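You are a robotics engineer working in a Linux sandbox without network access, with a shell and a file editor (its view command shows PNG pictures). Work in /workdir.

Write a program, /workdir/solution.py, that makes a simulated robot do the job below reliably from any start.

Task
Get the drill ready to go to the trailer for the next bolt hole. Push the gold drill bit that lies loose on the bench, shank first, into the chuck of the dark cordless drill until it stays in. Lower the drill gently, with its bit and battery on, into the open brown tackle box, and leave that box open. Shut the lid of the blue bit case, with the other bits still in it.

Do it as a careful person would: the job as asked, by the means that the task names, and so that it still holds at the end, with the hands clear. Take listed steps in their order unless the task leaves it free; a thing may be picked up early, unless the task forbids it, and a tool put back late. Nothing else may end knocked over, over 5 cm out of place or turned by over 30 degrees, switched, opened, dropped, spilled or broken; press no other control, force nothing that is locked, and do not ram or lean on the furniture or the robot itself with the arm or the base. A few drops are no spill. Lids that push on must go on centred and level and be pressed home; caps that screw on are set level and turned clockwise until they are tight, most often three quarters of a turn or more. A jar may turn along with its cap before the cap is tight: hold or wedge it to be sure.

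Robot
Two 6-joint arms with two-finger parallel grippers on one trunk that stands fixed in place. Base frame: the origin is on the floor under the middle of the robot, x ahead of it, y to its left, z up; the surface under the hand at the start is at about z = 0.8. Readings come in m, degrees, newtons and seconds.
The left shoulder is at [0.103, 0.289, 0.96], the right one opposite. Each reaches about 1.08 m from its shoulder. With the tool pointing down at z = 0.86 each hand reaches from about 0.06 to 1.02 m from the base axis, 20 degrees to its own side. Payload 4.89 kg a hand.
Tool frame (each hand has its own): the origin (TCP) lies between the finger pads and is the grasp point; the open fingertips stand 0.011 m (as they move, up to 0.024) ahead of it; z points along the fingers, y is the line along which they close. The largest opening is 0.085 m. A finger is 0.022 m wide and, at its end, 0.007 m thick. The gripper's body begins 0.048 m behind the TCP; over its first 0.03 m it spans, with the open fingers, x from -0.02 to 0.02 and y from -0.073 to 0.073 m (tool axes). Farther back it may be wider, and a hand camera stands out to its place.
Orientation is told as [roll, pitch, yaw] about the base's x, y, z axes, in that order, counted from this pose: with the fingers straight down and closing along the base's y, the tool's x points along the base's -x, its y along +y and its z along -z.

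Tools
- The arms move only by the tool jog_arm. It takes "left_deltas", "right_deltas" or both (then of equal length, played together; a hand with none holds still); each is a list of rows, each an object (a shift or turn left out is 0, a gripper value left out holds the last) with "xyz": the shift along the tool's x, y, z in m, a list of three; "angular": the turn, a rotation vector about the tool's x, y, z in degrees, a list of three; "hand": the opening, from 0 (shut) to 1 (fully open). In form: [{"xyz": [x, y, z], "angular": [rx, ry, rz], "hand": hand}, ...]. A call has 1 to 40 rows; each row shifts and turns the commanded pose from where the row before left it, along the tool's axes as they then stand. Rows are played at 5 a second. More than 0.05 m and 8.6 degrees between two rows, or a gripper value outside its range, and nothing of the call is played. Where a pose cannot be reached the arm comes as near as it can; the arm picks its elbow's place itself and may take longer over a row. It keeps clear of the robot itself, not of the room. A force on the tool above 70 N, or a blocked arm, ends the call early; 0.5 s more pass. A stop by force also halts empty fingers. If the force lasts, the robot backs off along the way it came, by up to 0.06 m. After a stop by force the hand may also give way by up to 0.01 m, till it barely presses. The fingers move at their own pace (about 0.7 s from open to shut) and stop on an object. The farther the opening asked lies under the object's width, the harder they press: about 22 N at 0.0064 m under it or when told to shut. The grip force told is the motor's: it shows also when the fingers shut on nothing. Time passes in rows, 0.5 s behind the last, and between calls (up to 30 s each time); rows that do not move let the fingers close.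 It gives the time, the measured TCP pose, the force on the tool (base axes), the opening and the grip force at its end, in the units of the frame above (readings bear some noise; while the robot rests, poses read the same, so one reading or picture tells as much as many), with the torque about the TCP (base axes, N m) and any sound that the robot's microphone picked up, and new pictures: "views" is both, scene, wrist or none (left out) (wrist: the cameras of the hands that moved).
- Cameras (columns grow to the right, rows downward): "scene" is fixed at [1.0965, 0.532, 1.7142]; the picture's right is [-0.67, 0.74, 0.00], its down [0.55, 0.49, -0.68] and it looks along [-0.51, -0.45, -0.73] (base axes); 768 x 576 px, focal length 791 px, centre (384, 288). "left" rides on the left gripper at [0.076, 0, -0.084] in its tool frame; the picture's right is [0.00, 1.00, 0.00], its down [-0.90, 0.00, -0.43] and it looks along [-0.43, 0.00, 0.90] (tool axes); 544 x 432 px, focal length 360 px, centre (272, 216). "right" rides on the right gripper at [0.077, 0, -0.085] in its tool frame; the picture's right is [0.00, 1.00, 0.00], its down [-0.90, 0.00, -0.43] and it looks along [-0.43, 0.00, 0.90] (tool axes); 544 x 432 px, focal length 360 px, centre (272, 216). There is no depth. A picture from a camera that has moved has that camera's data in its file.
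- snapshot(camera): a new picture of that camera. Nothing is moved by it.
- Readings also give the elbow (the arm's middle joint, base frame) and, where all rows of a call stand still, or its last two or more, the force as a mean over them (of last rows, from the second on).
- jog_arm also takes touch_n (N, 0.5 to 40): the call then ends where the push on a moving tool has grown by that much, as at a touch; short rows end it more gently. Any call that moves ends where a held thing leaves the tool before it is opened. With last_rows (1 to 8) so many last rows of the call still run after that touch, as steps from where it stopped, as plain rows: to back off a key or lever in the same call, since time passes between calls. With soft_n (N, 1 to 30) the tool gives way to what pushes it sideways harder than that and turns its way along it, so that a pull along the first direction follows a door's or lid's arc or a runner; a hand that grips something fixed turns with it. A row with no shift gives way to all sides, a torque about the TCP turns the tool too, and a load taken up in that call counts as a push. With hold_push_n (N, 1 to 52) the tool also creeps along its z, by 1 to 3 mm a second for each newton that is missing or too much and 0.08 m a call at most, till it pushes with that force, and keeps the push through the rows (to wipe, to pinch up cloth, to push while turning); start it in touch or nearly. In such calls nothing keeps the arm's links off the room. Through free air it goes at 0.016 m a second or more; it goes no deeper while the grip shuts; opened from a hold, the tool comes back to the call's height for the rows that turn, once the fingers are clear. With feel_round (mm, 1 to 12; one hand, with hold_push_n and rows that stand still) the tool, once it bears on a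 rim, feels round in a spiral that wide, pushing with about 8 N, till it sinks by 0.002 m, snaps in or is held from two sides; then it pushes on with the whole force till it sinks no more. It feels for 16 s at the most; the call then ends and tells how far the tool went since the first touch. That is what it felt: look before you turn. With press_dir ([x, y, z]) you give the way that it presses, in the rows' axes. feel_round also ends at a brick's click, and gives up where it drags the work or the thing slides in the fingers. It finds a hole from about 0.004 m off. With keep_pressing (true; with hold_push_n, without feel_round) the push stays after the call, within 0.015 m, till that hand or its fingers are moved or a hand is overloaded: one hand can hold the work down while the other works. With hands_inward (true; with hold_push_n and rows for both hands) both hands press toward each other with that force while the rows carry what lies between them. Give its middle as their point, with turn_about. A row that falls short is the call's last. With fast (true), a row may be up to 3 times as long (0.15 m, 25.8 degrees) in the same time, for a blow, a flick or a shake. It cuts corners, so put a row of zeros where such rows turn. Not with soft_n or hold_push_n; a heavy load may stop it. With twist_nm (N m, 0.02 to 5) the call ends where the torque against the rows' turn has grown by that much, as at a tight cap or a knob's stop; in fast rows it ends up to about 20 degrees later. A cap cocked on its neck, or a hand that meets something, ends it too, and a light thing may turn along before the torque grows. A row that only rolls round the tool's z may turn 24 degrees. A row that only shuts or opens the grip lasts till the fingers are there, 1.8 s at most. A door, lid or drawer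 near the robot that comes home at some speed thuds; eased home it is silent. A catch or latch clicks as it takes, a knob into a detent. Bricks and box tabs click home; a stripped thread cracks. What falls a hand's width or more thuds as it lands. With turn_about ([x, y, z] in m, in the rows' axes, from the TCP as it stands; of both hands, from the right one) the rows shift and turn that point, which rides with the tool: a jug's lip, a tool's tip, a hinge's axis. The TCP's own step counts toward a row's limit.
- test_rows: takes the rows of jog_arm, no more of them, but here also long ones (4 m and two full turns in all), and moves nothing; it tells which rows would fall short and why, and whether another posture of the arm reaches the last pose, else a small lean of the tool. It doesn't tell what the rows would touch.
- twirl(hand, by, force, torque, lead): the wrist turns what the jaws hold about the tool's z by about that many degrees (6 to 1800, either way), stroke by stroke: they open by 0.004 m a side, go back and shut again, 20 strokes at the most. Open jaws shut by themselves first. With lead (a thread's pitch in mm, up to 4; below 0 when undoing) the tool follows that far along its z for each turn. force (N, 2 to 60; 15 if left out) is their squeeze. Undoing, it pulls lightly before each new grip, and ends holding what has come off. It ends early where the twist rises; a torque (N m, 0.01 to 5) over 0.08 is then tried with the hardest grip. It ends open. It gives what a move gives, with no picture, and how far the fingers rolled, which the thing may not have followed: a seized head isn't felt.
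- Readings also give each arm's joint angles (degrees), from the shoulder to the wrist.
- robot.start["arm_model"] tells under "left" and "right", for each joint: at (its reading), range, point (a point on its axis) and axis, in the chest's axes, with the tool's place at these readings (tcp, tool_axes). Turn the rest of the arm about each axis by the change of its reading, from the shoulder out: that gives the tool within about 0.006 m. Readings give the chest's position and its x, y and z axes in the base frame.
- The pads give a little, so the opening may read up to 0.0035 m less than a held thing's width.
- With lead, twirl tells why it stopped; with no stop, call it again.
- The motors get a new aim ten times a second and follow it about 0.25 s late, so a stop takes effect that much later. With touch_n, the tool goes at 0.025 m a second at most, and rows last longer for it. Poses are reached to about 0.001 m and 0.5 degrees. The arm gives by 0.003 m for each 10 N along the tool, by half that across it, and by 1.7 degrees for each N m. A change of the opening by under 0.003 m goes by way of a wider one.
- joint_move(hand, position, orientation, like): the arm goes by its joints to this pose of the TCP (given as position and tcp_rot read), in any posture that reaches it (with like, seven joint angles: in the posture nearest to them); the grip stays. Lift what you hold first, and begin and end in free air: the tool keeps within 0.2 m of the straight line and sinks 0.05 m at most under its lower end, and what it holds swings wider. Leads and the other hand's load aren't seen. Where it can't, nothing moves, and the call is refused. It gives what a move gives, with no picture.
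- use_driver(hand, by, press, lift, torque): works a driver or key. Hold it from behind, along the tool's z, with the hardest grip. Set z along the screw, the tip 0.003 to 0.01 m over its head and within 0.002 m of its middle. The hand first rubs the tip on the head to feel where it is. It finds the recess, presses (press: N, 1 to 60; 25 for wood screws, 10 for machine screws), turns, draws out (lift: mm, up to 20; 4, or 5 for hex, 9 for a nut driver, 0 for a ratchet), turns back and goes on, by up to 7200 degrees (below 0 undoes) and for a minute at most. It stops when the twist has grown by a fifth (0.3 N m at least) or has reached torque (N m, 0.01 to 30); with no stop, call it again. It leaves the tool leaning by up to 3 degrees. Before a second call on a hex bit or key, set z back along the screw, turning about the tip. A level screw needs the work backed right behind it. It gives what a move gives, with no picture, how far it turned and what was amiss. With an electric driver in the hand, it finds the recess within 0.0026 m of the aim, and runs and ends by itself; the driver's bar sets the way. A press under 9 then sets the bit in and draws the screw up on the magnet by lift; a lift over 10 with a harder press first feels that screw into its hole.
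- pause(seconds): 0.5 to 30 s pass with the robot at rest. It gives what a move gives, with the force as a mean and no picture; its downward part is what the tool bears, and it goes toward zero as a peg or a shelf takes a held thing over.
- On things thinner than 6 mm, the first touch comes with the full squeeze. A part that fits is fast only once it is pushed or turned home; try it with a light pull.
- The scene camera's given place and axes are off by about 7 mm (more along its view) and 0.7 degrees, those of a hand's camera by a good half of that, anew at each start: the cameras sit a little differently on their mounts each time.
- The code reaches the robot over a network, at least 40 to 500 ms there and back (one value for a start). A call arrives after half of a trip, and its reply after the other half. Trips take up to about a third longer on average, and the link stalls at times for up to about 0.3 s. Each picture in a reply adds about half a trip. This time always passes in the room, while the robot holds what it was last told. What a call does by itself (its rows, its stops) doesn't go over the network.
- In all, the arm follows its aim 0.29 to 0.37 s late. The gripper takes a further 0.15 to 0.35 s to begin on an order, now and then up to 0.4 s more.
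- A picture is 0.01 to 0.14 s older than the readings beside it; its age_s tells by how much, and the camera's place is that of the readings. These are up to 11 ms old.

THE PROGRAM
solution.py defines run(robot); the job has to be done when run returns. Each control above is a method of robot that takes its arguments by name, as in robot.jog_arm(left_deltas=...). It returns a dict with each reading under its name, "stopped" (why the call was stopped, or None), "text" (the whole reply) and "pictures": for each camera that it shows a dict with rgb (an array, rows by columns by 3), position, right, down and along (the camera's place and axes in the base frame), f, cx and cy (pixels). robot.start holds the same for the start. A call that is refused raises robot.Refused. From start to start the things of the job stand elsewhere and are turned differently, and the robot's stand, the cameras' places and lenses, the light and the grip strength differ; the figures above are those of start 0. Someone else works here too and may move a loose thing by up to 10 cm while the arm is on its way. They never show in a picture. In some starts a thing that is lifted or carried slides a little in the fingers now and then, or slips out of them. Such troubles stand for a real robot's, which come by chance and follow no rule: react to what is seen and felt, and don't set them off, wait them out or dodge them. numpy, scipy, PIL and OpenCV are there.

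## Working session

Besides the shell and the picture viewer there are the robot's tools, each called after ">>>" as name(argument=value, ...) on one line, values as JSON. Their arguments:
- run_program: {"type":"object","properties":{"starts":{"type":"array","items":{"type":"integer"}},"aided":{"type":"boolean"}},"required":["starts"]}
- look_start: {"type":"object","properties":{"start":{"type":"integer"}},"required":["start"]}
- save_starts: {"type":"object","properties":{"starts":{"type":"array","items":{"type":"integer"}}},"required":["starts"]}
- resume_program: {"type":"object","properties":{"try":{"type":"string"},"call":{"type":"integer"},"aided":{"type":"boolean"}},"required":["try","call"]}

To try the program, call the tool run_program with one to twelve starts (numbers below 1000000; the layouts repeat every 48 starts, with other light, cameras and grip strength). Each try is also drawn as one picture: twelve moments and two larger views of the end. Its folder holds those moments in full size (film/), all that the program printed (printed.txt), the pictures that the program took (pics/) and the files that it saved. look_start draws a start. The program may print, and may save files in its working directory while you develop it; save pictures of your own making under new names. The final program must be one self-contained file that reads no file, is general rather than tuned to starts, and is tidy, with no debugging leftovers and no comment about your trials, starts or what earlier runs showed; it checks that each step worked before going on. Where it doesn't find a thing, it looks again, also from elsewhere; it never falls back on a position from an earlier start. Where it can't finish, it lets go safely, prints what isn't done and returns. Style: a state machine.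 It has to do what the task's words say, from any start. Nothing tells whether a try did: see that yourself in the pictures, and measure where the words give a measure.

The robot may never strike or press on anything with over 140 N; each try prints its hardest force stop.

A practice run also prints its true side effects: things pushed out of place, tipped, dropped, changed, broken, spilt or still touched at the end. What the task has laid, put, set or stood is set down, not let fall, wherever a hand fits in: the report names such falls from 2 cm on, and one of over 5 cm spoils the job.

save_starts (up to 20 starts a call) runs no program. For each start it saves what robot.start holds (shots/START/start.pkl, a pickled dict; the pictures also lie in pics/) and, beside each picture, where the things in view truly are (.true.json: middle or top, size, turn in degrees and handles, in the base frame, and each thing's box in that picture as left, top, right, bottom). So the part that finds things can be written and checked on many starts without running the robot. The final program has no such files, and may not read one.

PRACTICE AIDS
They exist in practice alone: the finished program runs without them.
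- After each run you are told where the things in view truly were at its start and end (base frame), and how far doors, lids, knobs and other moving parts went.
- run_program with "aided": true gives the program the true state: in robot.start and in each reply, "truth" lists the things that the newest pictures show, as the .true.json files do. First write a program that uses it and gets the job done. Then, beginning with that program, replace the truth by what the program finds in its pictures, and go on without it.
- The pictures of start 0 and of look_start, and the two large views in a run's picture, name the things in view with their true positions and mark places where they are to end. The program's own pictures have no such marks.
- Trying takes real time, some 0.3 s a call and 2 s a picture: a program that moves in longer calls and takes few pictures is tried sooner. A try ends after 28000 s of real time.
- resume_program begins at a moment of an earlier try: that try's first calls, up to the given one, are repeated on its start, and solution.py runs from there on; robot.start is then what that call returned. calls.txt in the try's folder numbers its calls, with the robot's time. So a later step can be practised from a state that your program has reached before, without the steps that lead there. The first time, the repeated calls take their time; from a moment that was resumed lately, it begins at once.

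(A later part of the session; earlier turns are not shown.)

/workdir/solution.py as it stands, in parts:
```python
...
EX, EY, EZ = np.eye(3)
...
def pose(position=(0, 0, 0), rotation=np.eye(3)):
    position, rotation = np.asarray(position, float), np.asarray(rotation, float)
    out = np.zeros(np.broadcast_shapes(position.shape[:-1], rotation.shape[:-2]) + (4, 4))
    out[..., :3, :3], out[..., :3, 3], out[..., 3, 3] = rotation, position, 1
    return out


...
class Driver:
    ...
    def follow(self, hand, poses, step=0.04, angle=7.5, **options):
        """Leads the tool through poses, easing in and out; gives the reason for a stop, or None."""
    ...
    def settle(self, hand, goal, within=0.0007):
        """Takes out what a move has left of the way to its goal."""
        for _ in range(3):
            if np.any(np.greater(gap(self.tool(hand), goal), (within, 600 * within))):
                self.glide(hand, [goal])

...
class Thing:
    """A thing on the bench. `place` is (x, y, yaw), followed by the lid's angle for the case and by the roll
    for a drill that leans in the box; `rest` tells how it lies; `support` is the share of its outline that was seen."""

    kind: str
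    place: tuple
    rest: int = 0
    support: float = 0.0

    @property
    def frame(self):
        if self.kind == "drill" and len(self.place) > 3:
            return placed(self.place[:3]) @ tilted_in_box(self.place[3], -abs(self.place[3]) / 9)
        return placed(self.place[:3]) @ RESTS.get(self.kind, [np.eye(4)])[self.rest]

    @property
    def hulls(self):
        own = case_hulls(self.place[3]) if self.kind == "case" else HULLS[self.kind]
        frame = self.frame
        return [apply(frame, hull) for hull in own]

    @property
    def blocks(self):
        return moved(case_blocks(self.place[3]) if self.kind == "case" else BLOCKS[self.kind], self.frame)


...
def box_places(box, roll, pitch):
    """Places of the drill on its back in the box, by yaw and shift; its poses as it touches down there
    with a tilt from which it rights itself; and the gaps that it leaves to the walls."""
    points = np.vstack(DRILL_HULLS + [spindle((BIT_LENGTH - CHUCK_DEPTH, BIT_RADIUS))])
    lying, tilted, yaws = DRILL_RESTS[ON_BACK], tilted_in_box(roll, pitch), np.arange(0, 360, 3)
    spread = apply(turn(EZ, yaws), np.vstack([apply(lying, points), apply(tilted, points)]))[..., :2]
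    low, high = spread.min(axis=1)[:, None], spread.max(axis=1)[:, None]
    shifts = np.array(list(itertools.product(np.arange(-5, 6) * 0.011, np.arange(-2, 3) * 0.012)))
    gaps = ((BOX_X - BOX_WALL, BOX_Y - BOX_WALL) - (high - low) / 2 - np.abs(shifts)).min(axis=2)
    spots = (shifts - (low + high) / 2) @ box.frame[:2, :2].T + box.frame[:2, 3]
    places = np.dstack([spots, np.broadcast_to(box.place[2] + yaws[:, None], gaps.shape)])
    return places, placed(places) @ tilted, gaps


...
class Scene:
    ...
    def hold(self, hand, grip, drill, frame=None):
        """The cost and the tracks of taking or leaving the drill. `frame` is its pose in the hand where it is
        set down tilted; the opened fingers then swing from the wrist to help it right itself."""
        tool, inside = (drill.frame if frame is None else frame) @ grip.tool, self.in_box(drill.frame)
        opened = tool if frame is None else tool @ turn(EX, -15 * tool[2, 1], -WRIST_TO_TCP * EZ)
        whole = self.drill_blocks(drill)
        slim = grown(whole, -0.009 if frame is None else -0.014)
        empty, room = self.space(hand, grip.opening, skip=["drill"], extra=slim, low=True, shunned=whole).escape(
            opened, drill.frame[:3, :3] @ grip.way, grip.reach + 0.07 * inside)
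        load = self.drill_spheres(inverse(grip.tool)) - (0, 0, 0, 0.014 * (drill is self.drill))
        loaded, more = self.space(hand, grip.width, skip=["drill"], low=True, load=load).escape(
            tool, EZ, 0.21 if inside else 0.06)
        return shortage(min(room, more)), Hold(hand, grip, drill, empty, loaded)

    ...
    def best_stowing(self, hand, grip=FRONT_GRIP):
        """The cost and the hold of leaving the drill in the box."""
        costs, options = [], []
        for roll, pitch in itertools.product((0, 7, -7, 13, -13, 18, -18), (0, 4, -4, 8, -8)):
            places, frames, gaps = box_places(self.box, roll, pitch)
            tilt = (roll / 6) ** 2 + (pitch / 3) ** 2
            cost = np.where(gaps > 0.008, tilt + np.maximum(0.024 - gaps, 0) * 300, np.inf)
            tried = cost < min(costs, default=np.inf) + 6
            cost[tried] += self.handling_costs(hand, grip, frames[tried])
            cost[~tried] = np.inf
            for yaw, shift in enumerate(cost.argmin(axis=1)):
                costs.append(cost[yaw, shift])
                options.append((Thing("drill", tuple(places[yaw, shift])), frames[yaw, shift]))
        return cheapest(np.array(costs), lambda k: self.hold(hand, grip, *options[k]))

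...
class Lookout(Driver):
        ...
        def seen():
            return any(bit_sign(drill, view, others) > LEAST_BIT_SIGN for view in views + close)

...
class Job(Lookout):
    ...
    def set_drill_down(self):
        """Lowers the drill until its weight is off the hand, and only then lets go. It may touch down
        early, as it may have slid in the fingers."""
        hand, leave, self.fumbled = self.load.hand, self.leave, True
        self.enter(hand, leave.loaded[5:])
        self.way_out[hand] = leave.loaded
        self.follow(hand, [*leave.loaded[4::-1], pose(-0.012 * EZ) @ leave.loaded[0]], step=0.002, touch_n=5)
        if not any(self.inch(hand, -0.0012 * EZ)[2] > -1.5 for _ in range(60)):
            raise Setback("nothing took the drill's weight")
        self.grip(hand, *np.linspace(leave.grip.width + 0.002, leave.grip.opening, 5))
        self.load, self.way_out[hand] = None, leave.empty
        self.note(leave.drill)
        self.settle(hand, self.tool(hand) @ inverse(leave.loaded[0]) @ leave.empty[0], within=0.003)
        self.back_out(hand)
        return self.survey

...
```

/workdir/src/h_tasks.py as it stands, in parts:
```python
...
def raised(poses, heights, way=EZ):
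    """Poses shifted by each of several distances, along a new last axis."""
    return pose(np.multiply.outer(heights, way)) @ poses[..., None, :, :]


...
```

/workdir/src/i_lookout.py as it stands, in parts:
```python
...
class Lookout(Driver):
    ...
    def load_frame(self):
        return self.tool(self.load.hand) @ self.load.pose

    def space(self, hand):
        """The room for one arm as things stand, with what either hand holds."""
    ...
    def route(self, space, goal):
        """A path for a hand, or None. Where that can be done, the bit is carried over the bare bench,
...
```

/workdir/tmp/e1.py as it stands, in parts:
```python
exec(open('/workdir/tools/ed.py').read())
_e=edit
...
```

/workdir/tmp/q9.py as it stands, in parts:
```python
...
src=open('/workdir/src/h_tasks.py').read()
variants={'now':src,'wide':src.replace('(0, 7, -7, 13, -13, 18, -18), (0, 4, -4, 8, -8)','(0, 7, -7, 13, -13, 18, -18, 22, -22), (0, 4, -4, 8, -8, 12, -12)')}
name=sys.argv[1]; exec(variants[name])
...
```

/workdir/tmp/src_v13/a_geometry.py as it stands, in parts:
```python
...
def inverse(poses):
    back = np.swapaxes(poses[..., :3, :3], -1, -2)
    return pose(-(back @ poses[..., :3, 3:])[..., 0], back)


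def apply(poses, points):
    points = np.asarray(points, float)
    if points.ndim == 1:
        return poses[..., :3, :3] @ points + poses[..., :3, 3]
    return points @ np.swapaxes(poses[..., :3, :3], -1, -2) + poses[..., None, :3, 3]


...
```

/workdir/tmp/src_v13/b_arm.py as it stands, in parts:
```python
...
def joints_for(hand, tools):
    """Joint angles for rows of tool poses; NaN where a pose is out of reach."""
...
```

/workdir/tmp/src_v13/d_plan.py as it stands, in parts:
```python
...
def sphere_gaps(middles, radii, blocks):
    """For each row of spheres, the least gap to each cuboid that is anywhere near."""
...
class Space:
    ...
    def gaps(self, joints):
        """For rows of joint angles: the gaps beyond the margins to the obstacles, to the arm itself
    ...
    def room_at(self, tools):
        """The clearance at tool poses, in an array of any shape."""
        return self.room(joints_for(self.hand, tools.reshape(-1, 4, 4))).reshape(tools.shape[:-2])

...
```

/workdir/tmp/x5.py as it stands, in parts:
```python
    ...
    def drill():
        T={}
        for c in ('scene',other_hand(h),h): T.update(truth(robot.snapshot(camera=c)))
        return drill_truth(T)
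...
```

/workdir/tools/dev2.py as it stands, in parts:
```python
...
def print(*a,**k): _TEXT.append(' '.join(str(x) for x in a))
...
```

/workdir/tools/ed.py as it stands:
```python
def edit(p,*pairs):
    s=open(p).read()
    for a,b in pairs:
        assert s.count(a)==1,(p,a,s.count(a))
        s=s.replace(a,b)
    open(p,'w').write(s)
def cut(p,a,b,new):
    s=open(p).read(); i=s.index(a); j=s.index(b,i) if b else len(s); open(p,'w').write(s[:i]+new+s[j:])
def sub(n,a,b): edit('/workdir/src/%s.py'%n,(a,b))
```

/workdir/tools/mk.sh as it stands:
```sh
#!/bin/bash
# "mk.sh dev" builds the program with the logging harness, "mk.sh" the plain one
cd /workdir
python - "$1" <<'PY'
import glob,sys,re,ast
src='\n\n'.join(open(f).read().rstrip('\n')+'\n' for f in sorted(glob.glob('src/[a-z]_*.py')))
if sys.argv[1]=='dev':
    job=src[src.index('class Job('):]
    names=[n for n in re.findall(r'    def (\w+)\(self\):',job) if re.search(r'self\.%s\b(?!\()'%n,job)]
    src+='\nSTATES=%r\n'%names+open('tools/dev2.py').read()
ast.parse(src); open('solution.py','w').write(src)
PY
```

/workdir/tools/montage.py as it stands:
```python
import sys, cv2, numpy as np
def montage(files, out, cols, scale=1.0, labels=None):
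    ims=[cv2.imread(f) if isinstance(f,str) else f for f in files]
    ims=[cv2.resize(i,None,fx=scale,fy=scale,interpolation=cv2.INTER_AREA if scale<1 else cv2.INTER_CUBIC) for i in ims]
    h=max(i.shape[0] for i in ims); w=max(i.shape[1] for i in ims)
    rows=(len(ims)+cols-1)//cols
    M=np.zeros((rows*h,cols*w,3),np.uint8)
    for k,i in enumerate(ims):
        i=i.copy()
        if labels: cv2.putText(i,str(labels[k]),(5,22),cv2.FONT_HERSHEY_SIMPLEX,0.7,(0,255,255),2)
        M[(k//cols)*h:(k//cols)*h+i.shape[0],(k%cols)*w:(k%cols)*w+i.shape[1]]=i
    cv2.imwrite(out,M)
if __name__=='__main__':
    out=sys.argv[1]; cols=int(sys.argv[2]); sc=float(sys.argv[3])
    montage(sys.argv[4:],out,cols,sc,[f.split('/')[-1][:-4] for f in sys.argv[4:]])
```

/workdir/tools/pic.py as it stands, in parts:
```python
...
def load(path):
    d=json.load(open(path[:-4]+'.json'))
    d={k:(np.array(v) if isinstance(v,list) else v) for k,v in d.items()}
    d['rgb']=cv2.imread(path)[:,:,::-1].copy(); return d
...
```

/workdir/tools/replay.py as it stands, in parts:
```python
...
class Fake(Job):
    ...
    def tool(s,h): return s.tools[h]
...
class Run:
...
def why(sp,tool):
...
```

>>> run_program(starts=[480004,480035,480025,480033], aided=true)

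```text
start 480004: the program ran to its end; ended at 424 s after 194 calls; force stops 0; side effects: none; picture: runs/072_start480004/film.png
truly, at the start (base frame, m): drill chuck middle [0.628, 0.216, 0.948], turned to -0.0 degrees (shut 0.0, open 360.0); black cordless drill middle [0.647, 0.188, 0.86], turned 35.0 degrees; tackle box top [0.909, -0.095, 0.804], turned -123.0 degrees; blue bit case lid middle [0.773, 0.316, 0.888], turned to 112.0 degrees (shut 0.0, open 112.0); drill speed switch middle [0.595, 0.263, 0.891], slid to 0.0 (shut 0.0, open 0.01); drill clutch ring middle [0.621, 0.226, 0.913], turned to 0.0 degrees (shut 0.0, open 120.0); drill direction switch middle [0.637, 0.211, 0.873], slid to 0.005 (shut -0.005, open 0.005); large drill bit middle [0.54, -0.045, 0.805], turned -135.0 degrees; drill trigger middle [0.647, 0.188, 0.886], slid to -0.0 (shut 0.0, open 0.008)
truly, at the end (base frame, m): drill chuck middle [0.985, -0.091, 0.952], turned to -0.0 degrees (shut 0.0, open 360.0); black cordless drill middle [0.952, -0.099, 0.864], turned -77.0 degrees; tackle box top [0.909, -0.096, 0.804], turned -123.0 degrees; blue bit case lid middle [0.773, 0.316, 0.888], turned to 112.0 degrees (shut 0.0, open 112.0)
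truly, parts that move: drill chuck turns from 0 (shut) to 360 (open) degrees: -0 at the start, -0 to -0 on the way, -0 at the end; blue bit case lid turns from 0 (shut) to 112 (open) degrees: 112 at the start, 112 to 112 on the way, 112 at the end; drill speed switch slides from 0 (shut) to 10 (open) mm: 0 at the start, 0 to 0 on the way, 0 at the end; drill clutch ring turns from 0 (shut) to 120 (open) degrees: 0 at the start, 0 to 0 on the way, 0 at the end; drill direction switch slides from -5 (shut) to 5 (open) mm: 5 at the start, 5 to 5 on the way, 5 at the end; drill trigger slides from 0 (shut) to 8 (open) mm: -0 at the start, -0 to -0 on the way, -0 at the end; tackle box lid turns from 0 (shut) to 98 (open) degrees: 98 at the start, 98 to 98 on the way, 98 at the end; blue bit case latch slides from 0 (shut) to 22 (open) mm: 0 at the start, 0 to 0 on the way, 0 at the end
Setback: stopped in row 4 (left hand): the force on the tool changed by as much as was ask / Not done: shut the bit case. / calls 194 setbacks 1 t 424

start 480035: the program ran to its end; ended at 307 s after 133 calls; force stops 0; side effects: none; picture: runs/072_start480035/film.png
truly, at the start (base frame, m): drill chuck middle [0.411, 0.026, 0.948], turned to -0.0 degrees (shut 0.0, open 360.0); black cordless drill middle [0.433, 0.052, 0.86], turned 138.0 degrees; blue bit case lid middle [0.702, 0.316, 0.888], turned to 112.0 degrees (shut 0.0, open 112.0); drill clutch ring middle [0.403, 0.017, 0.913], turned to 0.0 degrees (shut 0.0, open 120.0); drill speed switch middle [0.373, -0.016, 0.891], slid to 0.0 (shut 0.0, open 0.01); drill trigger middle [0.433, 0.051, 0.886], slid to -0.0 (shut 0.0, open 0.008); drill direction switch middle [0.413, 0.037, 0.873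], slid to 0.005 (shut -0.005, open 0.005); drill battery middle [0.518, 0.146, 0.864], turned 138.0 degrees; large drill bit middle [0.47, -0.045, 0.805], turned -135.0 degrees; thickest drill bit middle [0.736, 0.203, 0.809], turned -135.0 degrees; thick drill bit middle [0.759, 0.219, 0.808], turned -135.0 degrees; blue bit case middle [0.776, 0.243, 0.811], turned -135.0 degrees; medium drill bit middle [0.785, 0.233, 0.807], turned -135.0 degrees; tackle box lid middle [0.846, -0.268, 1.136], turned to 98.0 degrees (shut 0.0, open 98.0); thin drill bit middle [0.807, 0.251, 0.806], turned -135.0 degrees; blue bit case latch middle [0.809, 0.155, 0.818], slid to 0.0 (shut 0.0, open 0.022)
truly, at the end (base frame, m): drill chuck middle [0.962, -0.117, 0.952], turned to 0.7 degrees (shut 0.0, open 360.0); black cordless drill middle [0.931, -0.133, 0.864], turned -65.0 degrees; tackle box top [0.886, -0.132, 0.804], turned -106.0 degrees; blue bit case lid middle [0.702, 0.316, 0.888], turned to 112.0 degrees (shut 0.0, open 112.0)
truly, parts that move: drill chuck turns from 0 (shut) to 360 (open) degrees: -0 at the start, -0 to 0.8 on the way, 0.7 at the end; blue bit case lid turns from 0 (shut) to 112 (open) degrees: 112 at the start, 112 to 112 on the way, 112 at the end; drill clutch ring turns from 0 (shut) to 120 (open) degrees: 0 at the start, 0 to 0 on the way, 0 at the end; drill speed switch slides from 0 (shut) to 10 (open) mm: 0 at the start, 0 to 0 on the way, 0 at the end; drill trigger slides from 0 (shut) to 8 (open) mm: -0 at the start, -0 to -0 on the way, -0 at the end; drill direction switch slides from -5 (shut) to 5 (open) mm: 5 at the start, 5 to 5 on the way, 5 at the end; tackle box lid turns from 0 (shut) to 98 (open) degrees: 98 at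 the start, 98 to 98 on the way, 98 at the end; blue bit case latch slides from 0 (shut) to 22 (open) mm: 0 at the start, 0 to 0 on the way, 0 at the end
Setback: stopped in row 3 (left hand): the force on the tool changed by as much as was ask / Not done: shut the bit case. / calls 133 setbacks 1 t 306

start 480025: the program ran to its end; ended at 859 s after 381 calls; force stops 0; side effects: none; picture: runs/072_start480025/film.png
truly, at the start (base frame, m): drill chuck middle [0.704, -0.072, 0.828], turned to -6.3 degrees (shut 0.0, open 360.0); black cordless drill middle [0.704, 0.023, 0.832], turned -140.0 degrees; tackle box top [0.832, -0.237, 0.804], turned -89.0 degrees; blue bit case lid middle [0.702, 0.317, 0.888], turned to 111.9 degrees (shut 0.0, open 112.0); drill speed switch middle [0.63, -0.039, 0.826], slid to 0.0 (shut 0.0, open 0.01); drill clutch ring middle [0.68, -0.043, 0.828], turned to 0.0 degrees (shut 0.0, open 120.0); large drill bit middle [0.47, -0.045, 0.805], turned -135.0 degrees; tackle box lid middle [0.833, -0.379, 1.136], turned to 98.0 degrees (shut 0.0, open 98.0); drill direction switch middle [0.686, 0.002, 0.835], slid to 0.005 (shut -0.005, open 0.005); drill trigger middle [0.713, -0.002, 0.831], slid to -0.0 (shut 0.0, open 0.008); brown tackle box middle [0.832, -0.241, 0.895], turned -89.0 degrees
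truly, at the end (base frame, m): drill chuck middle [0.514, 0.076, 1.005], turned to -10.0 degrees (shut 0.0, open 360.0); black cordless drill middle [0.516, 0.149, 0.944], turned -2.0 degrees; tackle box top [0.832, -0.238, 0.804], turned -89.0 degrees; blue bit case lid middle [0.702, 0.317, 0.888], turned to 111.9 degrees (shut 0.0, open 112.0)
truly, parts that move: drill chuck turns from 0 (shut) to 360 (open) degrees: -6.3 at the start, -10 to -6.3 on the way, -10 at the end; blue bit case lid turns from 0 (shut) to 112 (open) degrees: 111.9 at the start, 111.9 to 111.9 on the way, 111.9 at the end; drill speed switch slides from 0 (shut) to 10 (open) mm: 0 at the start, 0 to 0 on the way, 0 at the end; drill clutch ring turns from 0 (shut) to 120 (open) degrees: 0 at the start, 0 to 0 on the way, 0 at the end; tackle box lid turns from 0 (shut) to 98 (open) degrees: 98 at the start, 98 to 98 on the way, 98 at the end; drill direction switch slides from -5 (shut) to 5 (open) mm: 5 at the start, 5 to 5 on the way, 5 at the end; drill trigger slides from 0 (shut) to 8 (open) mm: -0 at the start, -0 to -0 on the way, -0 at the end; blue bit case latch slides from 0 (shut) to 22 (open) mm: 0 at the start, 0 to 0 on the way, 0 at the end
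/ Setback: no way for the left hand / Setback: no way for the left hand / Setback: no way for the left hand / Setback: no way for the left hand / Setback: no way for the left hand / Setback: no way for the left hand / Setback: no way for the left hand / Setback: no way for the left hand / Setback: no way for the left hand / Setback: no way for the left hand / Not done: lower the drill into the box; shut the bit case. / calls 381 setbacks 17 t 859

start 480033: the program ran to its end; ended at 971 s after 421 calls; force stops 0; side effects: none; picture: runs/072_start480033/film.png
truly, at the start (base frame, m): drill chuck middle [0.627, -0.05, 0.828], turned to -2.0 degrees (shut 0.0, open 360.0); black cordless drill middle [0.65, 0.042, 0.832], turned -154.0 degrees; tackle box top [0.761, -0.233, 0.804], turned 178.0 degrees; blue bit case lid middle [0.739, 0.282, 0.888], turned to 112.0 degrees (shut 0.0, open 112.0); tackle box lid middle [0.619, -0.228, 1.136], turned to 98.0 degrees (shut 0.0, open 98.0); large drill bit middle [0.505, -0.081, 0.805], turned -135.0 degrees; drill clutch ring middle [0.611, -0.017, 0.828], turned to 0.0 degrees (shut 0.0, open 120.0); brown tackle box middle [0.757, -0.233, 0.895], turned 178.0 degrees; drill speed switch middle [0.563, -0.001, 0.826], slid to 0.0 (shut 0.0, open 0.01); drill direction switch middle [0.627, 0.026, 0.835], slid to 0.005 (shut -0.005, open 0.005); drill trigger middle [0.653, 0.016, 0.831], slid to -0.0 (shut 0.0, open 0.008)
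truly, at the end (base frame, m): drill chuck middle [0.651, -0.044, 0.828], turned to -7.0 degrees (shut 0.0, open 360.0); black cordless drill middle [0.672, 0.049, 0.832], turned -153.0 degrees; blue bit case lid middle [0.742, 0.286, 0.888], turned to 112.0 degrees (shut 0.0, open 112.0); drill direction switch middle [0.649, 0.032, 0.835], slid to 0.005 (shut -0.005, open 0.005); drill trigger middle [0.675, 0.022, 0.831], slid to -0.0 (shut 0.0, open 0.008); drill clutch ring middle [0.634, -0.011, 0.828], turned to 0.0 degrees (shut 0.0, open 120.0); drill battery middle [0.798, 0.062, 0.838], turned -153.0 degrees; thickest drill bit middle [0.784, 0.175, 0.809], turned -131.0 degrees; thick drill bit middle [0.806, 0.193, 0.808], turned -131.0 degrees; blue bit case latch middle [0.861, 0.133, 0.818], slid to -0.0 (shut 0.0, open 0.022); medium drill bit middle [0.83, 0.209, 0.807], turned -131.0 degrees; blue bit case middle [0.821, 0.218, 0.811], turned -131.0 degrees; large drill bit middle [0.505, -0.081, 0.805], turned -135.0 degrees; thin drill bit middle [0.852, 0.228, 0.806], turned -131.0 degrees; thinnest drill bit middle [0.874, 0.246, 0.806], turned -131.0 degrees; brown tackle box middle [0.757, -0.234, 0.895], turned 178.0 degrees
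truly, parts that move: drill chuck turns from 0 (shut) to 360 (open) degrees: -2 at the start, -7 to -0.7 on the way, -7 at the end; blue bit case lid turns from 0 (shut) to 112 (open) degrees: 112 at the start, 112 to 112 on the way, 112 at the end; tackle box lid turns from 0 (shut) to 98 (open) degrees: 98 at the start, 98 to 98 on the way, 98 at the end; drill clutch ring turns from 0 (shut) to 120 (open) degrees: 0 at the start, 0 to 0 on the way, 0 at the end; drill speed switch slides from 0 (shut) to 10 (open) mm: 0 at the start, 0 to 0 on the way, 0 at the end; drill direction switch slides from -5 (shut) to 5 (open) mm: 5 at the start, 5 to 5 on the way, 5 at the end; drill trigger slides from 0 (shut) to 8 (open) mm: -0 at the start, -0 to -0 on the way, -0 at the end; blue bit case latch slides from 0 (shut) to 22 (open) mm: 0 at the start, 0 to 0 on the way, -0 at the end
/ Setback: no way for the left hand / Setback: no way for the left hand / Setback: no way for the left hand / Setback: no way for the left hand / Setback: no way for the left hand / Setback: no way for the left hand / Setback: no way for the left hand / Setback: no way for the left hand / Setback: no way for the left hand / Setback: no way for the left hand / Not done: lower the drill into the box; shut the bit case. / calls 421 setbacks 19 t 971
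```

```bash
cd /workdir; for s in 480004 480035; do echo == $s; grep -v "box \[" runs/072_start$s/log.txt | cut -c1-200 | tail -22; done; python tmp/q8.py | grep 072; for s in 480025 480033; do echo == $s; grep -v "box \[" runs/072_start$s/log.txt | cut -c1-200 | head -42; done
```

```text
== 480004
   [61] stop: stopped in row 27 (right hand): the force on the tool changed by as much as was asked; the commanded pose now 
        touch_n 5 f [ -0.3  -0.4 -12.5] tq [ 0.09 -0.01 -0.01] w 0.0434 g 32.5 q [ 32.   32.2   0.   94.1 130.6  91.1  16.7]
[68] t=150 survey
[96] t=202 decide
[97] t=203 take_drill
[113] t=236 carry_drill
      # route len 0.67 tilt 32 cpu 0
      # slide [0. 0. 0.] shift [0. 0. 0.]
[120] t=252 set_drill_down
   [124] stop: stopped in row 32 (left hand): the force on the tool changed by as much as was asked; the commanded pose now l
        touch_n 5 f [ -1.    0.  -11.2] tq [-0.08 -0.01 -0.02] w 0.0431 g 32.8 q [ 19.5  75.4   0.   15.9 109.6  75.5  32.9]
   [138] stop: stopped in row 8 (left hand): the force on the tool changed by as much as was asked; the commanded pose now li
        touch_n 5 f [ 0.  -0.2 -0.1] tq [-0.02  0.    0.02] w 0.0621 g 0.1 q [ 19.6  76.1   0.   17.3 114.7  71.7  33.8]
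   [138] TRUE MOVE black cordless drill [ 1. -5.  0.] -80.0 -77.0
   [139] stop: stopped in row 4 (left hand): the force on the tool changed by as much as was asked; the commanded pose now li
        touch_n 5 f [-0.1 -0.1  0. ] tq [-0.03  0.01  0.  ] w 0.0621 g 0.9 q [ 19.5  76.6   0.   15.6 113.   71.3  33.9]
Setback: stopped in row 4 (left hand): the force on the tool changed by as much as was asked; the commanded pose now lies on the row's line, as far along as the tool got
[139] t=300 recover
[143] t=316 survey
[193] t=422 decide
Not done: shut the bit case.
calls 194 setbacks 1 t 424
== 480035
       cpu 0
[4] t=8 survey
[32] t=63 decide
[34] t=72 take_drill
[50] t=106 carry_drill
      # route len 0.56 tilt 31 cpu 0
   [54] CHUCK -0.0 0.7
      # slide [0. 0. 0.] shift [0.65 1.38 0.  ]
[58] t=127 set_drill_down
   [62] stop: stopped in row 26 (left hand): the force on the tool changed by as much as was asked; the commanded pose now l
        touch_n 5 f [ -0.5   0.5 -11.4] tq [-0.04 -0.03 -0.05] w 0.0434 g 37.8 q [ 23.8  72.7   0.   20.6 115.4  82.5  51.9]
   [77] stop: stopped in row 5 (left hand): the force on the tool changed by as much as was asked; the commanded pose now li
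        touch_n 5 f [ 3.  -3.5  2.1] tq [-0.04 -0.04 -0.03] w 0.0629 g 2.6 q [ 23.9  72.9   0.   22.9 120.2  81.1  52.1]
   [77] TRUE MOVE black cordless drill [ 3. -8. -2.] -65.0 -65.0
   [78] stop: stopped in row 3 (left hand): the force on the tool changed by as much as was asked; the commanded pose now li
        touch_n 5 f [0.7 0.3 0.1] tq [0.05 0.   0.02] w 0.0627 g 0.3 q [ 23.8  72.2   0.   24.8 122.1  80.5  52.2]
Setback: stopped in row 3 (left hand): the force on the tool changed by as much as was asked; the commanded pose now lies on the row's line, as far along as the tool got
[78] t=178 recover
[82] t=195 survey
[133] t=306 decide
Not done: shut the bit case.
calls 133 setbacks 1 t 306
072_start480004 120 planned roll 22 true: [121] 31 [122] 29 [123] 26 [124] 22 [137] 0 [138] -1
072_start480035 58 planned roll 22 true: [59] 29 [60] 30 [61] 25 [62] 24 [76] 11 [77] 2
== 480025
[0] t=0 get_ready
       cpu 0
[4] t=8 survey
[32] t=61 decide
[34] t=70 take_drill
   [48] CHUCK -6.3 -8.3
[51] t=106 carry_drill
Setback: no way for the left hand
[51] t=106 recover
[53] t=120 survey
[66] t=141 decide
[67] t=141 carry_drill
Setback: no way for the left hand
[68] t=145 recover
[70] t=158 survey
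[83] t=180 decide
[84] t=180 carry_drill
Setback: no way for the left hand
[85] t=183 recover
[87] t=197 survey
[100] t=218 decide
[101] t=218 carry_drill
Setback: no way for the left hand
[102] t=222 recover
[104] t=235 survey
[117] t=257 decide
[118] t=257 carry_drill
Setback: no way for the left hand
[119] t=260 recover
[121] t=274 survey
[134] t=295 decide
[135] t=295 carry_drill
Setback: no way for the left hand
[135] t=295 recover
[137] t=310 survey
[150] t=332 decide
[151] t=332 carry_drill
Setback: no way for the left hand
[152] t=335 recover
[154] t=348 survey
[167] t=370 decide
[168] t=370 carry_drill
== 480033
[0] t=0 get_ready
       cpu 0
[4] t=7 survey
[32] t=60 decide
[33] t=69 take_drill
   [50] CHUCK -2.0 -0.7
[52] t=106 carry_drill
Setback: no way for the left hand
[53] t=108 recover
[55] t=122 survey
[68] t=144 decide
[69] t=144 carry_drill
Setback: no way for the left hand
[70] t=148 recover
[72] t=162 survey
[106] t=225 decide
[107] t=225 carry_drill
Setback: no way for the left hand
[108] t=229 recover
[110] t=244 survey
[123] t=266 decide
[124] t=266 carry_drill
Setback: no way for the left hand
[124] t=266 recover
[126] t=282 survey
[139] t=304 decide
[140] t=304 carry_drill
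Setback: no way for the left hand
[141] t=308 recover
[143] t=322 survey
[156] t=344 decide
[157] t=344 carry_drill
Setback: no way for the left hand
[158] t=348 recover
[160] t=362 survey
[173] t=384 decide
[174] t=384 carry_drill
Setback: no way for the left hand
[175] t=388 recover
[177] t=401 survey
[190] t=423 decide
[191] t=423 carry_drill
```

```bash
cd /workdir && cat > tmp/r4.py <<'E'
exec(open('/workdir/tools/replay.py').read())
np.set_printoptions(precision=3)
for name,ns in (('072_start480025',(51,67,84)),('072_start480033',(52,69,107))):
  R=Run(name)
  for n in ns:
    j=Fake([e for e in R.L if e['kind']=='state' and e['name']=='carry_drill' and e['n']>=n][0]); h=j.load.hand
    sp=j.space(h); g=j.leave.loaded[-1]
    print(name,n,'leave rest',j.leave.drill.rest,np.array(j.leave.drill.place),'len',len(j.leave.loaded),'mishaps',len(j.scene.mishaps),'room start/goal',sp.room_at(np.array([j.tool(h),g])))
    for t in (j.tool(h),g): print('   ',joints_for(h,t[None])[0],why(sp,t),sp.gaps(joints_for(h,t[None]))[0][-11:])
    print('    route',j.route(sp,g) is not None)
E
python tmp/r4.py
```

```text
072_start480025 51 leave rest 3 [0.529 0.047 4.936] len 7 mishaps 0 room start/goal [-0.004  0.043]
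    [-21.985  40.802  72.801 119.683  80.629  58.608] [(-0.004, 'hand', 80, 2), (0.0114, 'hand', 39, 4)] [0.142 0.133 0.152 0.207 0.101 0.094 0.15  0.068 0.17  0.338 0.078]
    [ -8.917  53.312  54.563  26.113 104.217  -1.599] [(0.0425, 'hand', 20, 20), (0.056, 'hand', 51, 21)] [0.095 0.064 0.142 0.227 0.082 0.067 0.129 0.093 0.256 0.334 0.078]
    route False
072_start480025 67 leave rest 3 [0.529 0.047 4.936] len 7 mishaps 1 room start/goal [-0.004  0.043]
    [-21.985  40.762  72.76  119.602  80.629  58.608] [(-0.0042, 'hand', 80, 2), (0.0119, 'hand', 39, 4)] [0.142 0.133 0.152 0.207 0.101 0.094 0.151 0.068 0.17  0.338 0.018]
    [ -8.917  53.312  54.563  26.113 104.217  -1.599] [(0.0426, 'hand', 20, 20), (0.056, 'hand', 51, 21)] [0.095 0.064 0.142 0.227 0.082 0.067 0.129 0.093 0.256 0.334 0.078]
    route False
072_start480025 84 leave rest 3 [0.529 0.047 4.936] len 7 mishaps 2 room start/goal [-0.005  0.043]
    [-21.985  40.762  72.76  119.602  80.629  58.608] [(-0.0046, 'hand', 80, 2), (0.0125, 'hand', 39, 4)] [0.142 0.133 0.152 0.207 0.101 0.094 0.151 0.068 0.17  0.338 0.003]
    [ -8.917  53.312  54.563  26.113 104.217  -1.599] [(0.0427, 'hand', 20, 20), (0.056, 'hand', 51, 21)] [0.095 0.064 0.142 0.227 0.082 0.067 0.129 0.093 0.256 0.334 0.078]
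    route False
072_start480033 52 leave rest 3 [ 0.511 -0.005  5.031] len 7 mishaps 0 room start/goal [-0.003  0.056]
    [-20.665  35.734  83.084 127.141  82.693  41.014] [(-0.0035, 'hand', 79, 4), (0.0025, 'hand', 39, 3)] [0.144 0.126 0.144 0.209 0.108 0.109 0.139 0.072 0.196 0.315 0.078]
    [-13.174  53.542  54.13   26.095 108.523  -0.942] [(0.056, 'hand', 51, 21), (0.0694, 'link', 37, 20)] [0.103 0.079 0.142 0.22  0.082 0.066 0.129 0.086 0.257 0.335 0.078]
    route False
072_start480033 69 leave rest 3 [ 0.511 -0.005  5.031] len 7 mishaps 1 room start/goal [-0.005  0.056]
    [-20.64   35.58   83.379 127.635  82.792  40.944] [(-0.0052, 'hand', 80, 4), (0.0064, 'hand', 39, 3)] [0.145 0.126 0.144 0.209 0.109 0.109 0.139 0.072 0.197 0.315 0.018]
    [-13.174  53.542  54.13   26.095 108.523  -0.942] [(0.056, 'hand', 51, 21), (0.0693, 'link', 37, 20)] [0.103 0.079 0.142 0.22  0.082 0.066 0.129 0.086 0.257 0.335 0.078]
    route False
072_start480033 107 leave rest 3 [ 0.511 -0.005  5.031] len 7 mishaps 2 room start/goal [-0.003  0.056]
    [-20.665  35.542  83.445 127.737  82.723  40.959] [(-0.0033, 'hand', 80, 4), (0.0039, 'hand', 39, 3)] [0.144 0.126 0.144 0.209 0.109 0.109 0.138 0.072 0.197 0.314 0.003]
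    [-13.174  53.542  54.13   26.095 108.523  -0.942] [(0.056, 'hand', 51, 21), (0.0692, 'link', 37, 20)] [0.103 0.079 0.142 0.22  0.082 0.066 0.129 0.086 0.257 0.335 0.078]
    route False
```

```bash
cd /workdir && cat > tmp/r5.py <<'E'
exec(open('/workdir/tools/replay.py').read())
np.set_printoptions(precision=3)
for name,n in (('072_start480025',51),('072_start480033',52)):
    R=Run(name)
    j=Fake([e for e in R.L if e['kind']=='state' and e['name']=='carry_drill' and e['n']>=n][0]); h=j.load.hand
    sp=j.space(h); g=j.leave.loaded[-1]; t=j.tool(h)
    print(len(sp.spheres),sp.load[[0,-1]])
    P=apply(t,sp.spheres[:,:3]); 
    print('bit gaps',np.array([sphere_gaps(P[k][None,None],sp.spheres[k,3:],sp.blocks).min() for k in range(len(P)-10,len(P))]))
    print('up',sp.room_at(raised(t,np.arange(0,0.3,0.02))))
    print('back',sp.room_at(raised(t,np.arange(0,0.1,0.01),-j.load_frame()[:3,2])))
    print('take.loaded',sp.room_at(j.take.loaded))
    print('drill in wood',apply(inverse(j.scene.wood.frame),P[-1]))
E
python tmp/r5.py
```

```text
87 [39 86]
bit gaps [ 0.015  0.005 -0.004 -0.004  0.005  0.014  0.024  0.033  0.042  0.051]
up [-0.004 -0.004 -0.004 -0.004 -0.004 -0.002  0.009  0.026  0.045  0.064  0.063  0.058  0.053  0.046  0.039]
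back [-0.004 -0.005 -0.007 -0.008 -0.007 -0.006 -0.004 -0.005 -0.007  0.001]
take.loaded [-0.008 -0.004 -0.004 -0.004 -0.004 -0.004 -0.004]
drill in wood [ 0.201 -0.562  0.894]
87 [39 86]
bit gaps [ 0.018  0.007 -0.003 -0.003  0.008  0.019  0.029  0.036  0.041  0.047]
up [-0.003 -0.003 -0.003 -0.003 -0.003 -0.003 -0.003 -0.002  0.001  0.002  0.002  0.002  0.003  0.004  0.005]
back [-0.003 -0.005 -0.007 -0.008 -0.006 -0.005 -0.003 -0.005 -0.007  0.002]
take.loaded [-0.007 -0.005 -0.004 -0.004 -0.004 -0.003 -0.003]
drill in wood [ 0.147 -0.438  0.888]
```

```bash
cd /workdir && python - <<'E'
exec(open('/workdir/tools/ed.py').read())
sub('h_tasks','-15 * tool[2, 1]','-12.5 * tool[2, 1]')
sub('h_tasks','(0, 7, -7, 13, -13, 18, -18)','(0, 7, -7, 13, -13, 18, -18, 22, -22)')
sub('h_tasks','with a tilt from which it rights itself; and','with a tilt; and')
sub('j_job','''        self.settle(hand, self.tool(hand) @ inverse(leave.loaded[0]) @ leave.empty[0], within=0.003)
''','''        swing = inverse(leave.loaded[0]) @ leave.empty[0]
        self.follow(hand, [pose(0.001 * EZ) @ self.tool(hand) @ swing], step=0.003, touch_n=12)
''')
sub('g_find','''    """A thing on the bench. `place` is (x, y, yaw), followed by the lid's angle for the case and by the roll
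    for a drill that leans in the box; `rest` tells how it lies; `support` is the share of its outline that was seen."""''','''    """A thing on the bench. `place` is (x, y, yaw), then the lid's angle for the case, or the roll for a drill
    that leans in the box; `rest` tells how it lies; `support` is the share of its outline that was seen."""''')
E
tools/mk.sh; awk 'length>120' solution.py
(python tmp/q7.py 0 11 > tmp/q7a.txt 2>&1 & python tmp/q7.py 1 11 > tmp/q7b.txt 2>&1; wait); cat tmp/q7a.txt tmp/q7b.txt | grep -E "STUCK|LOOP|CLOSER|Error" | cut -c1-260; wc -l tmp/q7a.txt tmp/q7b.txt
```

```text
  22 tmp/q7a.txt
  22 tmp/q7b.txt
  44 total
```

```bash
cd /workdir && cp solution.py tmp/final_v6.py && rm -rf tmp/src_v14 && cp -r src tmp/src_v14 && md5sum solution.py && python -c "
print([(n,n%48) for n in (611236,733897,822081,905699,355031,580907,935005,373411,781910,203170,432984,908713,861156,257907,839432,840903,540117,474529,944944,922413,712094,498724,353429,911199,398410,619104,710149,376462,434056)])"; ls runs | grep -E "611236|733897|822081|905699|355031"
```

```text
029c8224d2ac652ea43279f1c50cb0e8  solution.py
[(611236, 4), (733897, 25), (822081, 33), (905699, 35), (355031, 23), (580907, 11), (935005, 13), (373411, 19), (781910, 38), (203170, 34), (432984, 24), (908713, 25), (861156, 36), (257907, 3), (839432, 8), (840903, 39), (540117, 21), (474529, 1), (944944, 16), (922413, 45), (712094, 14), (498724, 4), (353429, 5), (911199, 15), (398410, 10), (619104, 0), (710149, 37), (376462, 46), (434056, 40)]
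```

>>> run_program(starts=[611236,733897,822081,905699,355031,498724])

```text
start 611236: the program ran to its end; ended at 755 s after 362 calls; force stops 0; side effects: none; picture: runs/073_start611236/film.png
truly, at the start (base frame, m): drill chuck middle [0.628, 0.216, 0.948], turned to -0.0 degrees (shut 0.0, open 360.0); black cordless drill middle [0.647, 0.188, 0.86], turned 35.0 degrees; tackle box top [0.909, -0.095, 0.804], turned -123.0 degrees; blue bit case lid middle [0.773, 0.316, 0.888], turned to 112.0 degrees (shut 0.0, open 112.0); drill speed switch middle [0.595, 0.263, 0.891], slid to 0.0 (shut 0.0, open 0.01); drill clutch ring middle [0.621, 0.226, 0.913], turned to 0.0 degrees (shut 0.0, open 120.0); drill direction switch middle [0.637, 0.211, 0.873], slid to 0.005 (shut -0.005, open 0.005); drill trigger middle [0.647, 0.188, 0.886], slid to -0.0 (shut 0.0, open 0.008); tackle box lid middle [0.831, -0.215, 1.136], turned to 98.0 degrees (shut 0.0, open 98.0); large drill bit middle [0.54, -0.045, 0.805], turned -135.0 degrees
truly, at the end (base frame, m): drill chuck middle [0.95, -0.159, 0.952], turned to -0.5 degrees (shut 0.0, open 360.0); black cordless drill middle [0.939, -0.126, 0.864], turned -162.0 degrees; tackle box top [0.91, -0.095, 0.804], turned -123.0 degrees; blue bit case lid middle [0.851, 0.238, 0.826], turned to -0.0 degrees (shut 0.0, open 112.0)
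truly, parts that move: drill chuck turns from 0 (shut) to 360 (open) degrees: -0 at the start, -0.5 to -0 on the way, -0.5 at the end; blue bit case lid turns from 0 (shut) to 112 (open) degrees: 112 at the start, -0 to 112 on the way, -0 at the end; drill speed switch slides from 0 (shut) to 10 (open) mm: 0 at the start, 0 to 0 on the way, 0 at the end; drill clutch ring turns from 0 (shut) to 120 (open) degrees: 0 at the start, 0 to 0 on the way, 0 at the end; drill direction switch slides from -5 (shut) to 5 (open) mm: 5 at the start, 5 to 5 on the way, 5 at the end; drill trigger slides from 0 (shut) to 8 (open) mm: -0 at the start, -0 to -0 on the way, -0 at the end; tackle box lid turns from 0 (shut) to 98 (open) degrees: 98 at the start, 97.8 to 98 on the way, 97.8 at the end; blue bit case latch slides from 0 (shut) to 22 (open) mm: 0 at the start, 0 to 0 on the way, -0 at the end
The job is done.

start 733897: the program ran to its end; ended at 924 s after 449 calls; force stops 0; side effects: none; picture: runs/073_start733897/film.png
truly, at the start (base frame, m): drill chuck middle [0.704, -0.072, 0.828], turned to -6.3 degrees (shut 0.0, open 360.0); black cordless drill middle [0.704, 0.024, 0.832], turned -140.0 degrees; tackle box top [0.832, -0.237, 0.804], turned -89.0 degrees; blue bit case lid middle [0.702, 0.317, 0.888], turned to 111.9 degrees (shut 0.0, open 112.0); tackle box lid middle [0.833, -0.379, 1.136], turned to 98.0 degrees (shut 0.0, open 98.0); drill speed switch middle [0.63, -0.039, 0.826], slid to 0.0 (shut 0.0, open 0.01); large drill bit middle [0.47, -0.045, 0.805], turned -135.0 degrees; drill clutch ring middle [0.68, -0.043, 0.828], turned to 0.0 degrees (shut 0.0, open 120.0); drill direction switch middle [0.686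, 0.002, 0.835], slid to 0.005 (shut -0.005, open 0.005); brown tackle box middle [0.832, -0.241, 0.895], turned -89.0 degrees
truly, at the end (base frame, m): drill chuck middle [0.878, -0.291, 0.952], turned to -1.0 degrees (shut 0.0, open 360.0); black cordless drill middle [0.844, -0.285, 0.864], turned -104.0 degrees; tackle box top [0.821, -0.279, 0.804], turned -79.0 degrees; blue bit case lid middle [0.78, 0.239, 0.826], turned to -0.0 degrees (shut 0.0, open 112.0)
truly, parts that move: drill chuck turns from 0 (shut) to 360 (open) degrees: -6.3 at the start, -6.3 to -1 on the way, -1 at the end; blue bit case lid turns from 0 (shut) to 112 (open) degrees: 111.9 at the start, -0 to 111.9 on the way, -0 at the end; tackle box lid turns from 0 (shut) to 98 (open) degrees: 98 at the start, 98 to 98 on the way, 98 at the end; drill speed switch slides from 0 (shut) to 10 (open) mm: 0 at the start, 0 to 0 on the way, 0 at the end; drill clutch ring turns from 0 (shut) to 120 (open) degrees: 0 at the start, 0 to 0 on the way, 0 at the end; drill direction switch slides from -5 (shut) to 5 (open) mm: 5 at the start, 5 to 5 on the way, 5 at the end; blue bit case latch slides from 0 (shut) to 22 (open) mm: 0 at the start, 0 to 0 on the way, 0 at the end; drill trigger slides from 0 (shut) to 8 (open) mm: -0 at the start, -0 to -0 on the way, -0 at the end
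Setback: the box is no longer where it was
The job is done.

start 822081: the program ran to its end; ended at 908 s after 427 calls; force stops 0; side effects: none; picture: runs/073_start822081/film.png
truly, at the start (base frame, m): drill chuck middle [0.627, -0.05, 0.828], turned to -2.0 degrees (shut 0.0, open 360.0); black cordless drill middle [0.65, 0.042, 0.832], turned -154.0 degrees; tackle box top [0.761, -0.234, 0.804], turned 178.0 degrees; blue bit case lid middle [0.739, 0.282, 0.888], turned to 112.0 degrees (shut 0.0, open 112.0); tackle box lid middle [0.619, -0.228, 1.136], turned to 98.0 degrees (shut 0.0, open 98.0); large drill bit middle [0.505, -0.081, 0.805], turned -135.0 degrees; drill speed switch middle [0.563, -0.001, 0.826], slid to 0.0 (shut 0.0, open 0.01); drill clutch ring middle [0.611, -0.017, 0.828], turned to 0.0 degrees (shut 0.0, open 120.0); drill direction switch middle [0.627, 0.026, 0.835], slid to 0.005 (shut -0.005, open 0.005); drill trigger middle [0.653, 0.016, 0.831], slid to -0.0 (shut 0.0, open 0.008)
truly, at the end (base frame, m): drill chuck middle [0.797, -0.169, 0.952], turned to 0.4 degrees (shut 0.0, open 360.0); black cordless drill middle [0.774, -0.194, 0.864], turned -42.0 degrees; tackle box top [0.761, -0.234, 0.804], turned 178.0 degrees; blue bit case lid middle [0.817, 0.204, 0.826], turned to -0.0 degrees (shut 0.0, open 112.0)
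truly, parts that move: drill chuck turns from 0 (shut) to 360 (open) degrees: -2 at the start, -2 to 0.5 on the way, 0.4 at the end; blue bit case lid turns from 0 (shut) to 112 (open) degrees: 112 at the start, -0 to 112 on the way, -0 at the end; tackle box lid turns from 0 (shut) to 98 (open) degrees: 98 at the start, 98 to 98 on the way, 98 at the end; drill speed switch slides from 0 (shut) to 10 (open) mm: 0 at the start, 0 to 0 on the way, 0 at the end; drill clutch ring turns from 0 (shut) to 120 (open) degrees: 0 at the start, 0 to 0 on the way, 0 at the end; drill direction switch slides from -5 (shut) to 5 (open) mm: 5 at the start, 5 to 5 on the way, 5 at the end; drill trigger slides from 0 (shut) to 8 (open) mm: -0 at the start, -0 to -0 on the way, -0 at the end; blue bit case latch slides from 0 (shut) to 22 (open) mm: 0 at the start, 0 to 0 on the way, -0 at the end
The job is done.

start 905699: the program ran to its end; ended at 648 s after 309 calls; force stops 0; side effects: none; picture: runs/073_start905699/film.png
truly, at the start (base frame, m): drill chuck middle [0.411, 0.026, 0.948], turned to -0.0 degrees (shut 0.0, open 360.0); black cordless drill middle [0.433, 0.052, 0.86], turned 138.0 degrees; tackle box top [0.886, -0.132, 0.804], turned -106.0 degrees; blue bit case lid middle [0.702, 0.316, 0.888], turned to 112.0 degrees (shut 0.0, open 112.0); tackle box lid middle [0.846, -0.268, 1.136], turned to 98.0 degrees (shut 0.0, open 98.0); drill clutch ring middle [0.403, 0.017, 0.913], turned to 0.0 degrees (shut 0.0, open 120.0); large drill bit middle [0.47, -0.045, 0.805], turned -135.0 degrees; drill trigger middle [0.433, 0.051, 0.886], slid to -0.0 (shut 0.0, open 0.008); drill direction switch middle [0.413, 0.037, 0.873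], slid to 0.005 (shut -0.005, open 0.005); drill battery middle [0.518, 0.146, 0.864], turned 138.0 degrees; brown tackle box middle [0.885, -0.136, 0.895], turned -106.0 degrees
truly, at the end (base frame, m): drill chuck middle [0.96, -0.101, 0.952], turned to 0.9 degrees (shut 0.0, open 360.0); black cordless drill middle [0.928, -0.113, 0.864], turned -69.0 degrees; tackle box top [0.886, -0.132, 0.804], turned -106.0 degrees; blue bit case lid middle [0.78, 0.238, 0.826], turned to -0.0 degrees (shut 0.0, open 112.0)
truly, parts that move: drill chuck turns from 0 (shut) to 360 (open) degrees: -0 at the start, -0 to 1 on the way, 0.9 at the end; blue bit case lid turns from 0 (shut) to 112 (open) degrees: 112 at the start, -0 to 112 on the way, -0 at the end; tackle box lid turns from 0 (shut) to 98 (open) degrees: 98 at the start, 98 to 98 on the way, 98 at the end; drill clutch ring turns from 0 (shut) to 120 (open) degrees: 0 at the start, 0 to 0 on the way, 0 at the end; drill trigger slides from 0 (shut) to 8 (open) mm: -0 at the start, -0 to -0 on the way, -0 at the end; drill direction switch slides from -5 (shut) to 5 (open) mm: 5 at the start, 5 to 5 on the way, 5 at the end; drill speed switch slides from 0 (shut) to 10 (open) mm: 0 at the start, 0 to 0 on the way, 0 at the end; blue bit case latch slides from 0 (shut) to 22 (open) mm: 0 at the start, 0 to 0 on the way, 0 at the end
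The job is done.

start 355031: the program ran to its end; ended at 675 s after 282 calls; force stops 0; side effects: none; picture: runs/073_start355031/film.png
truly, at the start (base frame, m): drill chuck middle [0.65, 0.099, 0.948], turned to -0.0 degrees (shut 0.0, open 360.0); black cordless drill middle [0.668, 0.07, 0.86], turned 31.0 degrees; tackle box top [0.972, -0.08, 0.804], turned -37.0 degrees; blue bit case lid middle [0.737, 0.352, 0.888], turned to 112.0 degrees (shut 0.0, open 112.0); drill battery middle [0.733, -0.038, 0.864], turned 31.0 degrees; drill trigger middle [0.667, 0.071, 0.886], slid to -0.0 (shut 0.0, open 0.008); drill clutch ring middle [0.644, 0.109, 0.913], turned to 0.0 degrees (shut 0.0, open 120.0); drill speed switch middle [0.62, 0.148, 0.891], slid to 0.0 (shut 0.0, open 0.01); drill direction switch middle [0.659, 0.093, 0.873], slid to 0.005 (shut -0.005, open 0.005); large drill bit middle [0.505, -0.01, 0.805], turned -135.0 degrees; thickest drill bit middle [0.771, 0.238, 0.809], turned -135.0 degrees; thick drill bit middle [0.795, 0.255, 0.808], turned -135.0 degrees; blue bit case middle [0.811, 0.278, 0.811], turned -135.0 degrees; medium drill bit middle [0.82, 0.269, 0.807], turned -135.0 degrees; thin drill bit middle [0.842, 0.286, 0.806], turned -135.0 degrees; thinnest drill bit middle [0.866, 0.302, 0.806], turned -135.0 degrees
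truly, at the end (base frame, m): drill chuck middle [0.972, -0.002, 0.952], turned to -0.1 degrees (shut 0.0, open 360.0); black cordless drill middle [0.972, -0.036, 0.864], turned 0.0 degrees; tackle box top [0.972, -0.08, 0.804], turned -37.0 degrees; blue bit case lid middle [0.815, 0.274, 0.826], turned to -0.0 degrees (shut 0.0, open 112.0)
truly, parts that move: drill chuck turns from 0 (shut) to 360 (open) degrees: -0 at the start, -0.2 to 0.1 on the way, -0.1 at the end; blue bit case lid turns from 0 (shut) to 112 (open) degrees: 112 at the start, -0 to 112 on the way, -0 at the end; drill trigger slides from 0 (shut) to 8 (open) mm: -0 at the start, -0 to -0 on the way, -0 at the end; drill clutch ring turns from 0 (shut) to 120 (open) degrees: 0 at the start, 0 to 0 on the way, 0 at the end; drill speed switch slides from 0 (shut) to 10 (open) mm: 0 at the start, 0 to 0 on the way, 0 at the end; drill direction switch slides from -5 (shut) to 5 (open) mm: 5 at the start, 5 to 5 on the way, 5 at the end; blue bit case latch slides from 0 (shut) to 22 (open) mm: 0 at the start, 0 to 0 on the way, 0 at the end; tackle box lid turns from 0 (shut) to 98 (open) degrees: 98 at the start, 98 to 98 on the way, 98 at the end
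The job is done.

start 498724: the program ran to its end; ended at 753 s after 357 calls; force stops 0; side effects: none; picture: runs/073_start498724/film.png
truly, at the start (base frame, m): drill chuck middle [0.628, 0.216, 0.948], turned to -0.0 degrees (shut 0.0, open 360.0); black cordless drill middle [0.647, 0.188, 0.86], turned 35.0 degrees; blue bit case lid middle [0.773, 0.316, 0.888], turned to 112.0 degrees (shut 0.0, open 112.0); drill speed switch middle [0.595, 0.263, 0.891], slid to 0.0 (shut 0.0, open 0.01); drill clutch ring middle [0.621, 0.226, 0.913], turned to 0.0 degrees (shut 0.0, open 120.0); drill direction switch middle [0.637, 0.211, 0.873], slid to 0.005 (shut -0.005, open 0.005); drill trigger middle [0.647, 0.188, 0.886], slid to -0.0 (shut 0.0, open 0.008); large drill bit middle [0.54, -0.045, 0.805], turned -135.0 degrees
truly, at the end (base frame, m): drill chuck middle [0.943, -0.158, 0.952], turned to -0.5 degrees (shut 0.0, open 360.0); black cordless drill middle [0.934, -0.125, 0.864], turned -163.0 degrees; tackle box top [0.909, -0.095, 0.804], turned -123.0 degrees; blue bit case lid middle [0.851, 0.238, 0.826], turned to -0.0 degrees (shut 0.0, open 112.0)
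truly, parts that move: drill chuck turns from 0 (shut) to 360 (open) degrees: -0 at the start, -0.5 to -0 on the way, -0.5 at the end; blue bit case lid turns from 0 (shut) to 112 (open) degrees: 112 at the start, -0 to 112 on the way, -0 at the end; drill speed switch slides from 0 (shut) to 10 (open) mm: 0 at the start, 0 to 0 on the way, 0 at the end; drill clutch ring turns from 0 (shut) to 120 (open) degrees: 0 at the start, 0 to 0 on the way, 0 at the end; drill direction switch slides from -5 (shut) to 5 (open) mm: 5 at the start, 5 to 5 on the way, 5 at the end; drill trigger slides from 0 (shut) to 8 (open) mm: -0 at the start, -0 to -0 on the way, -0 at the end; tackle box lid turns from 0 (shut) to 98 (open) degrees: 98 at the start, 98 to 98 on the way, 98 at the end; blue bit case latch slides from 0 (shut) to 22 (open) mm: 0 at the start, 0 to 0 on the way, 0 at the end
The job is done.
```

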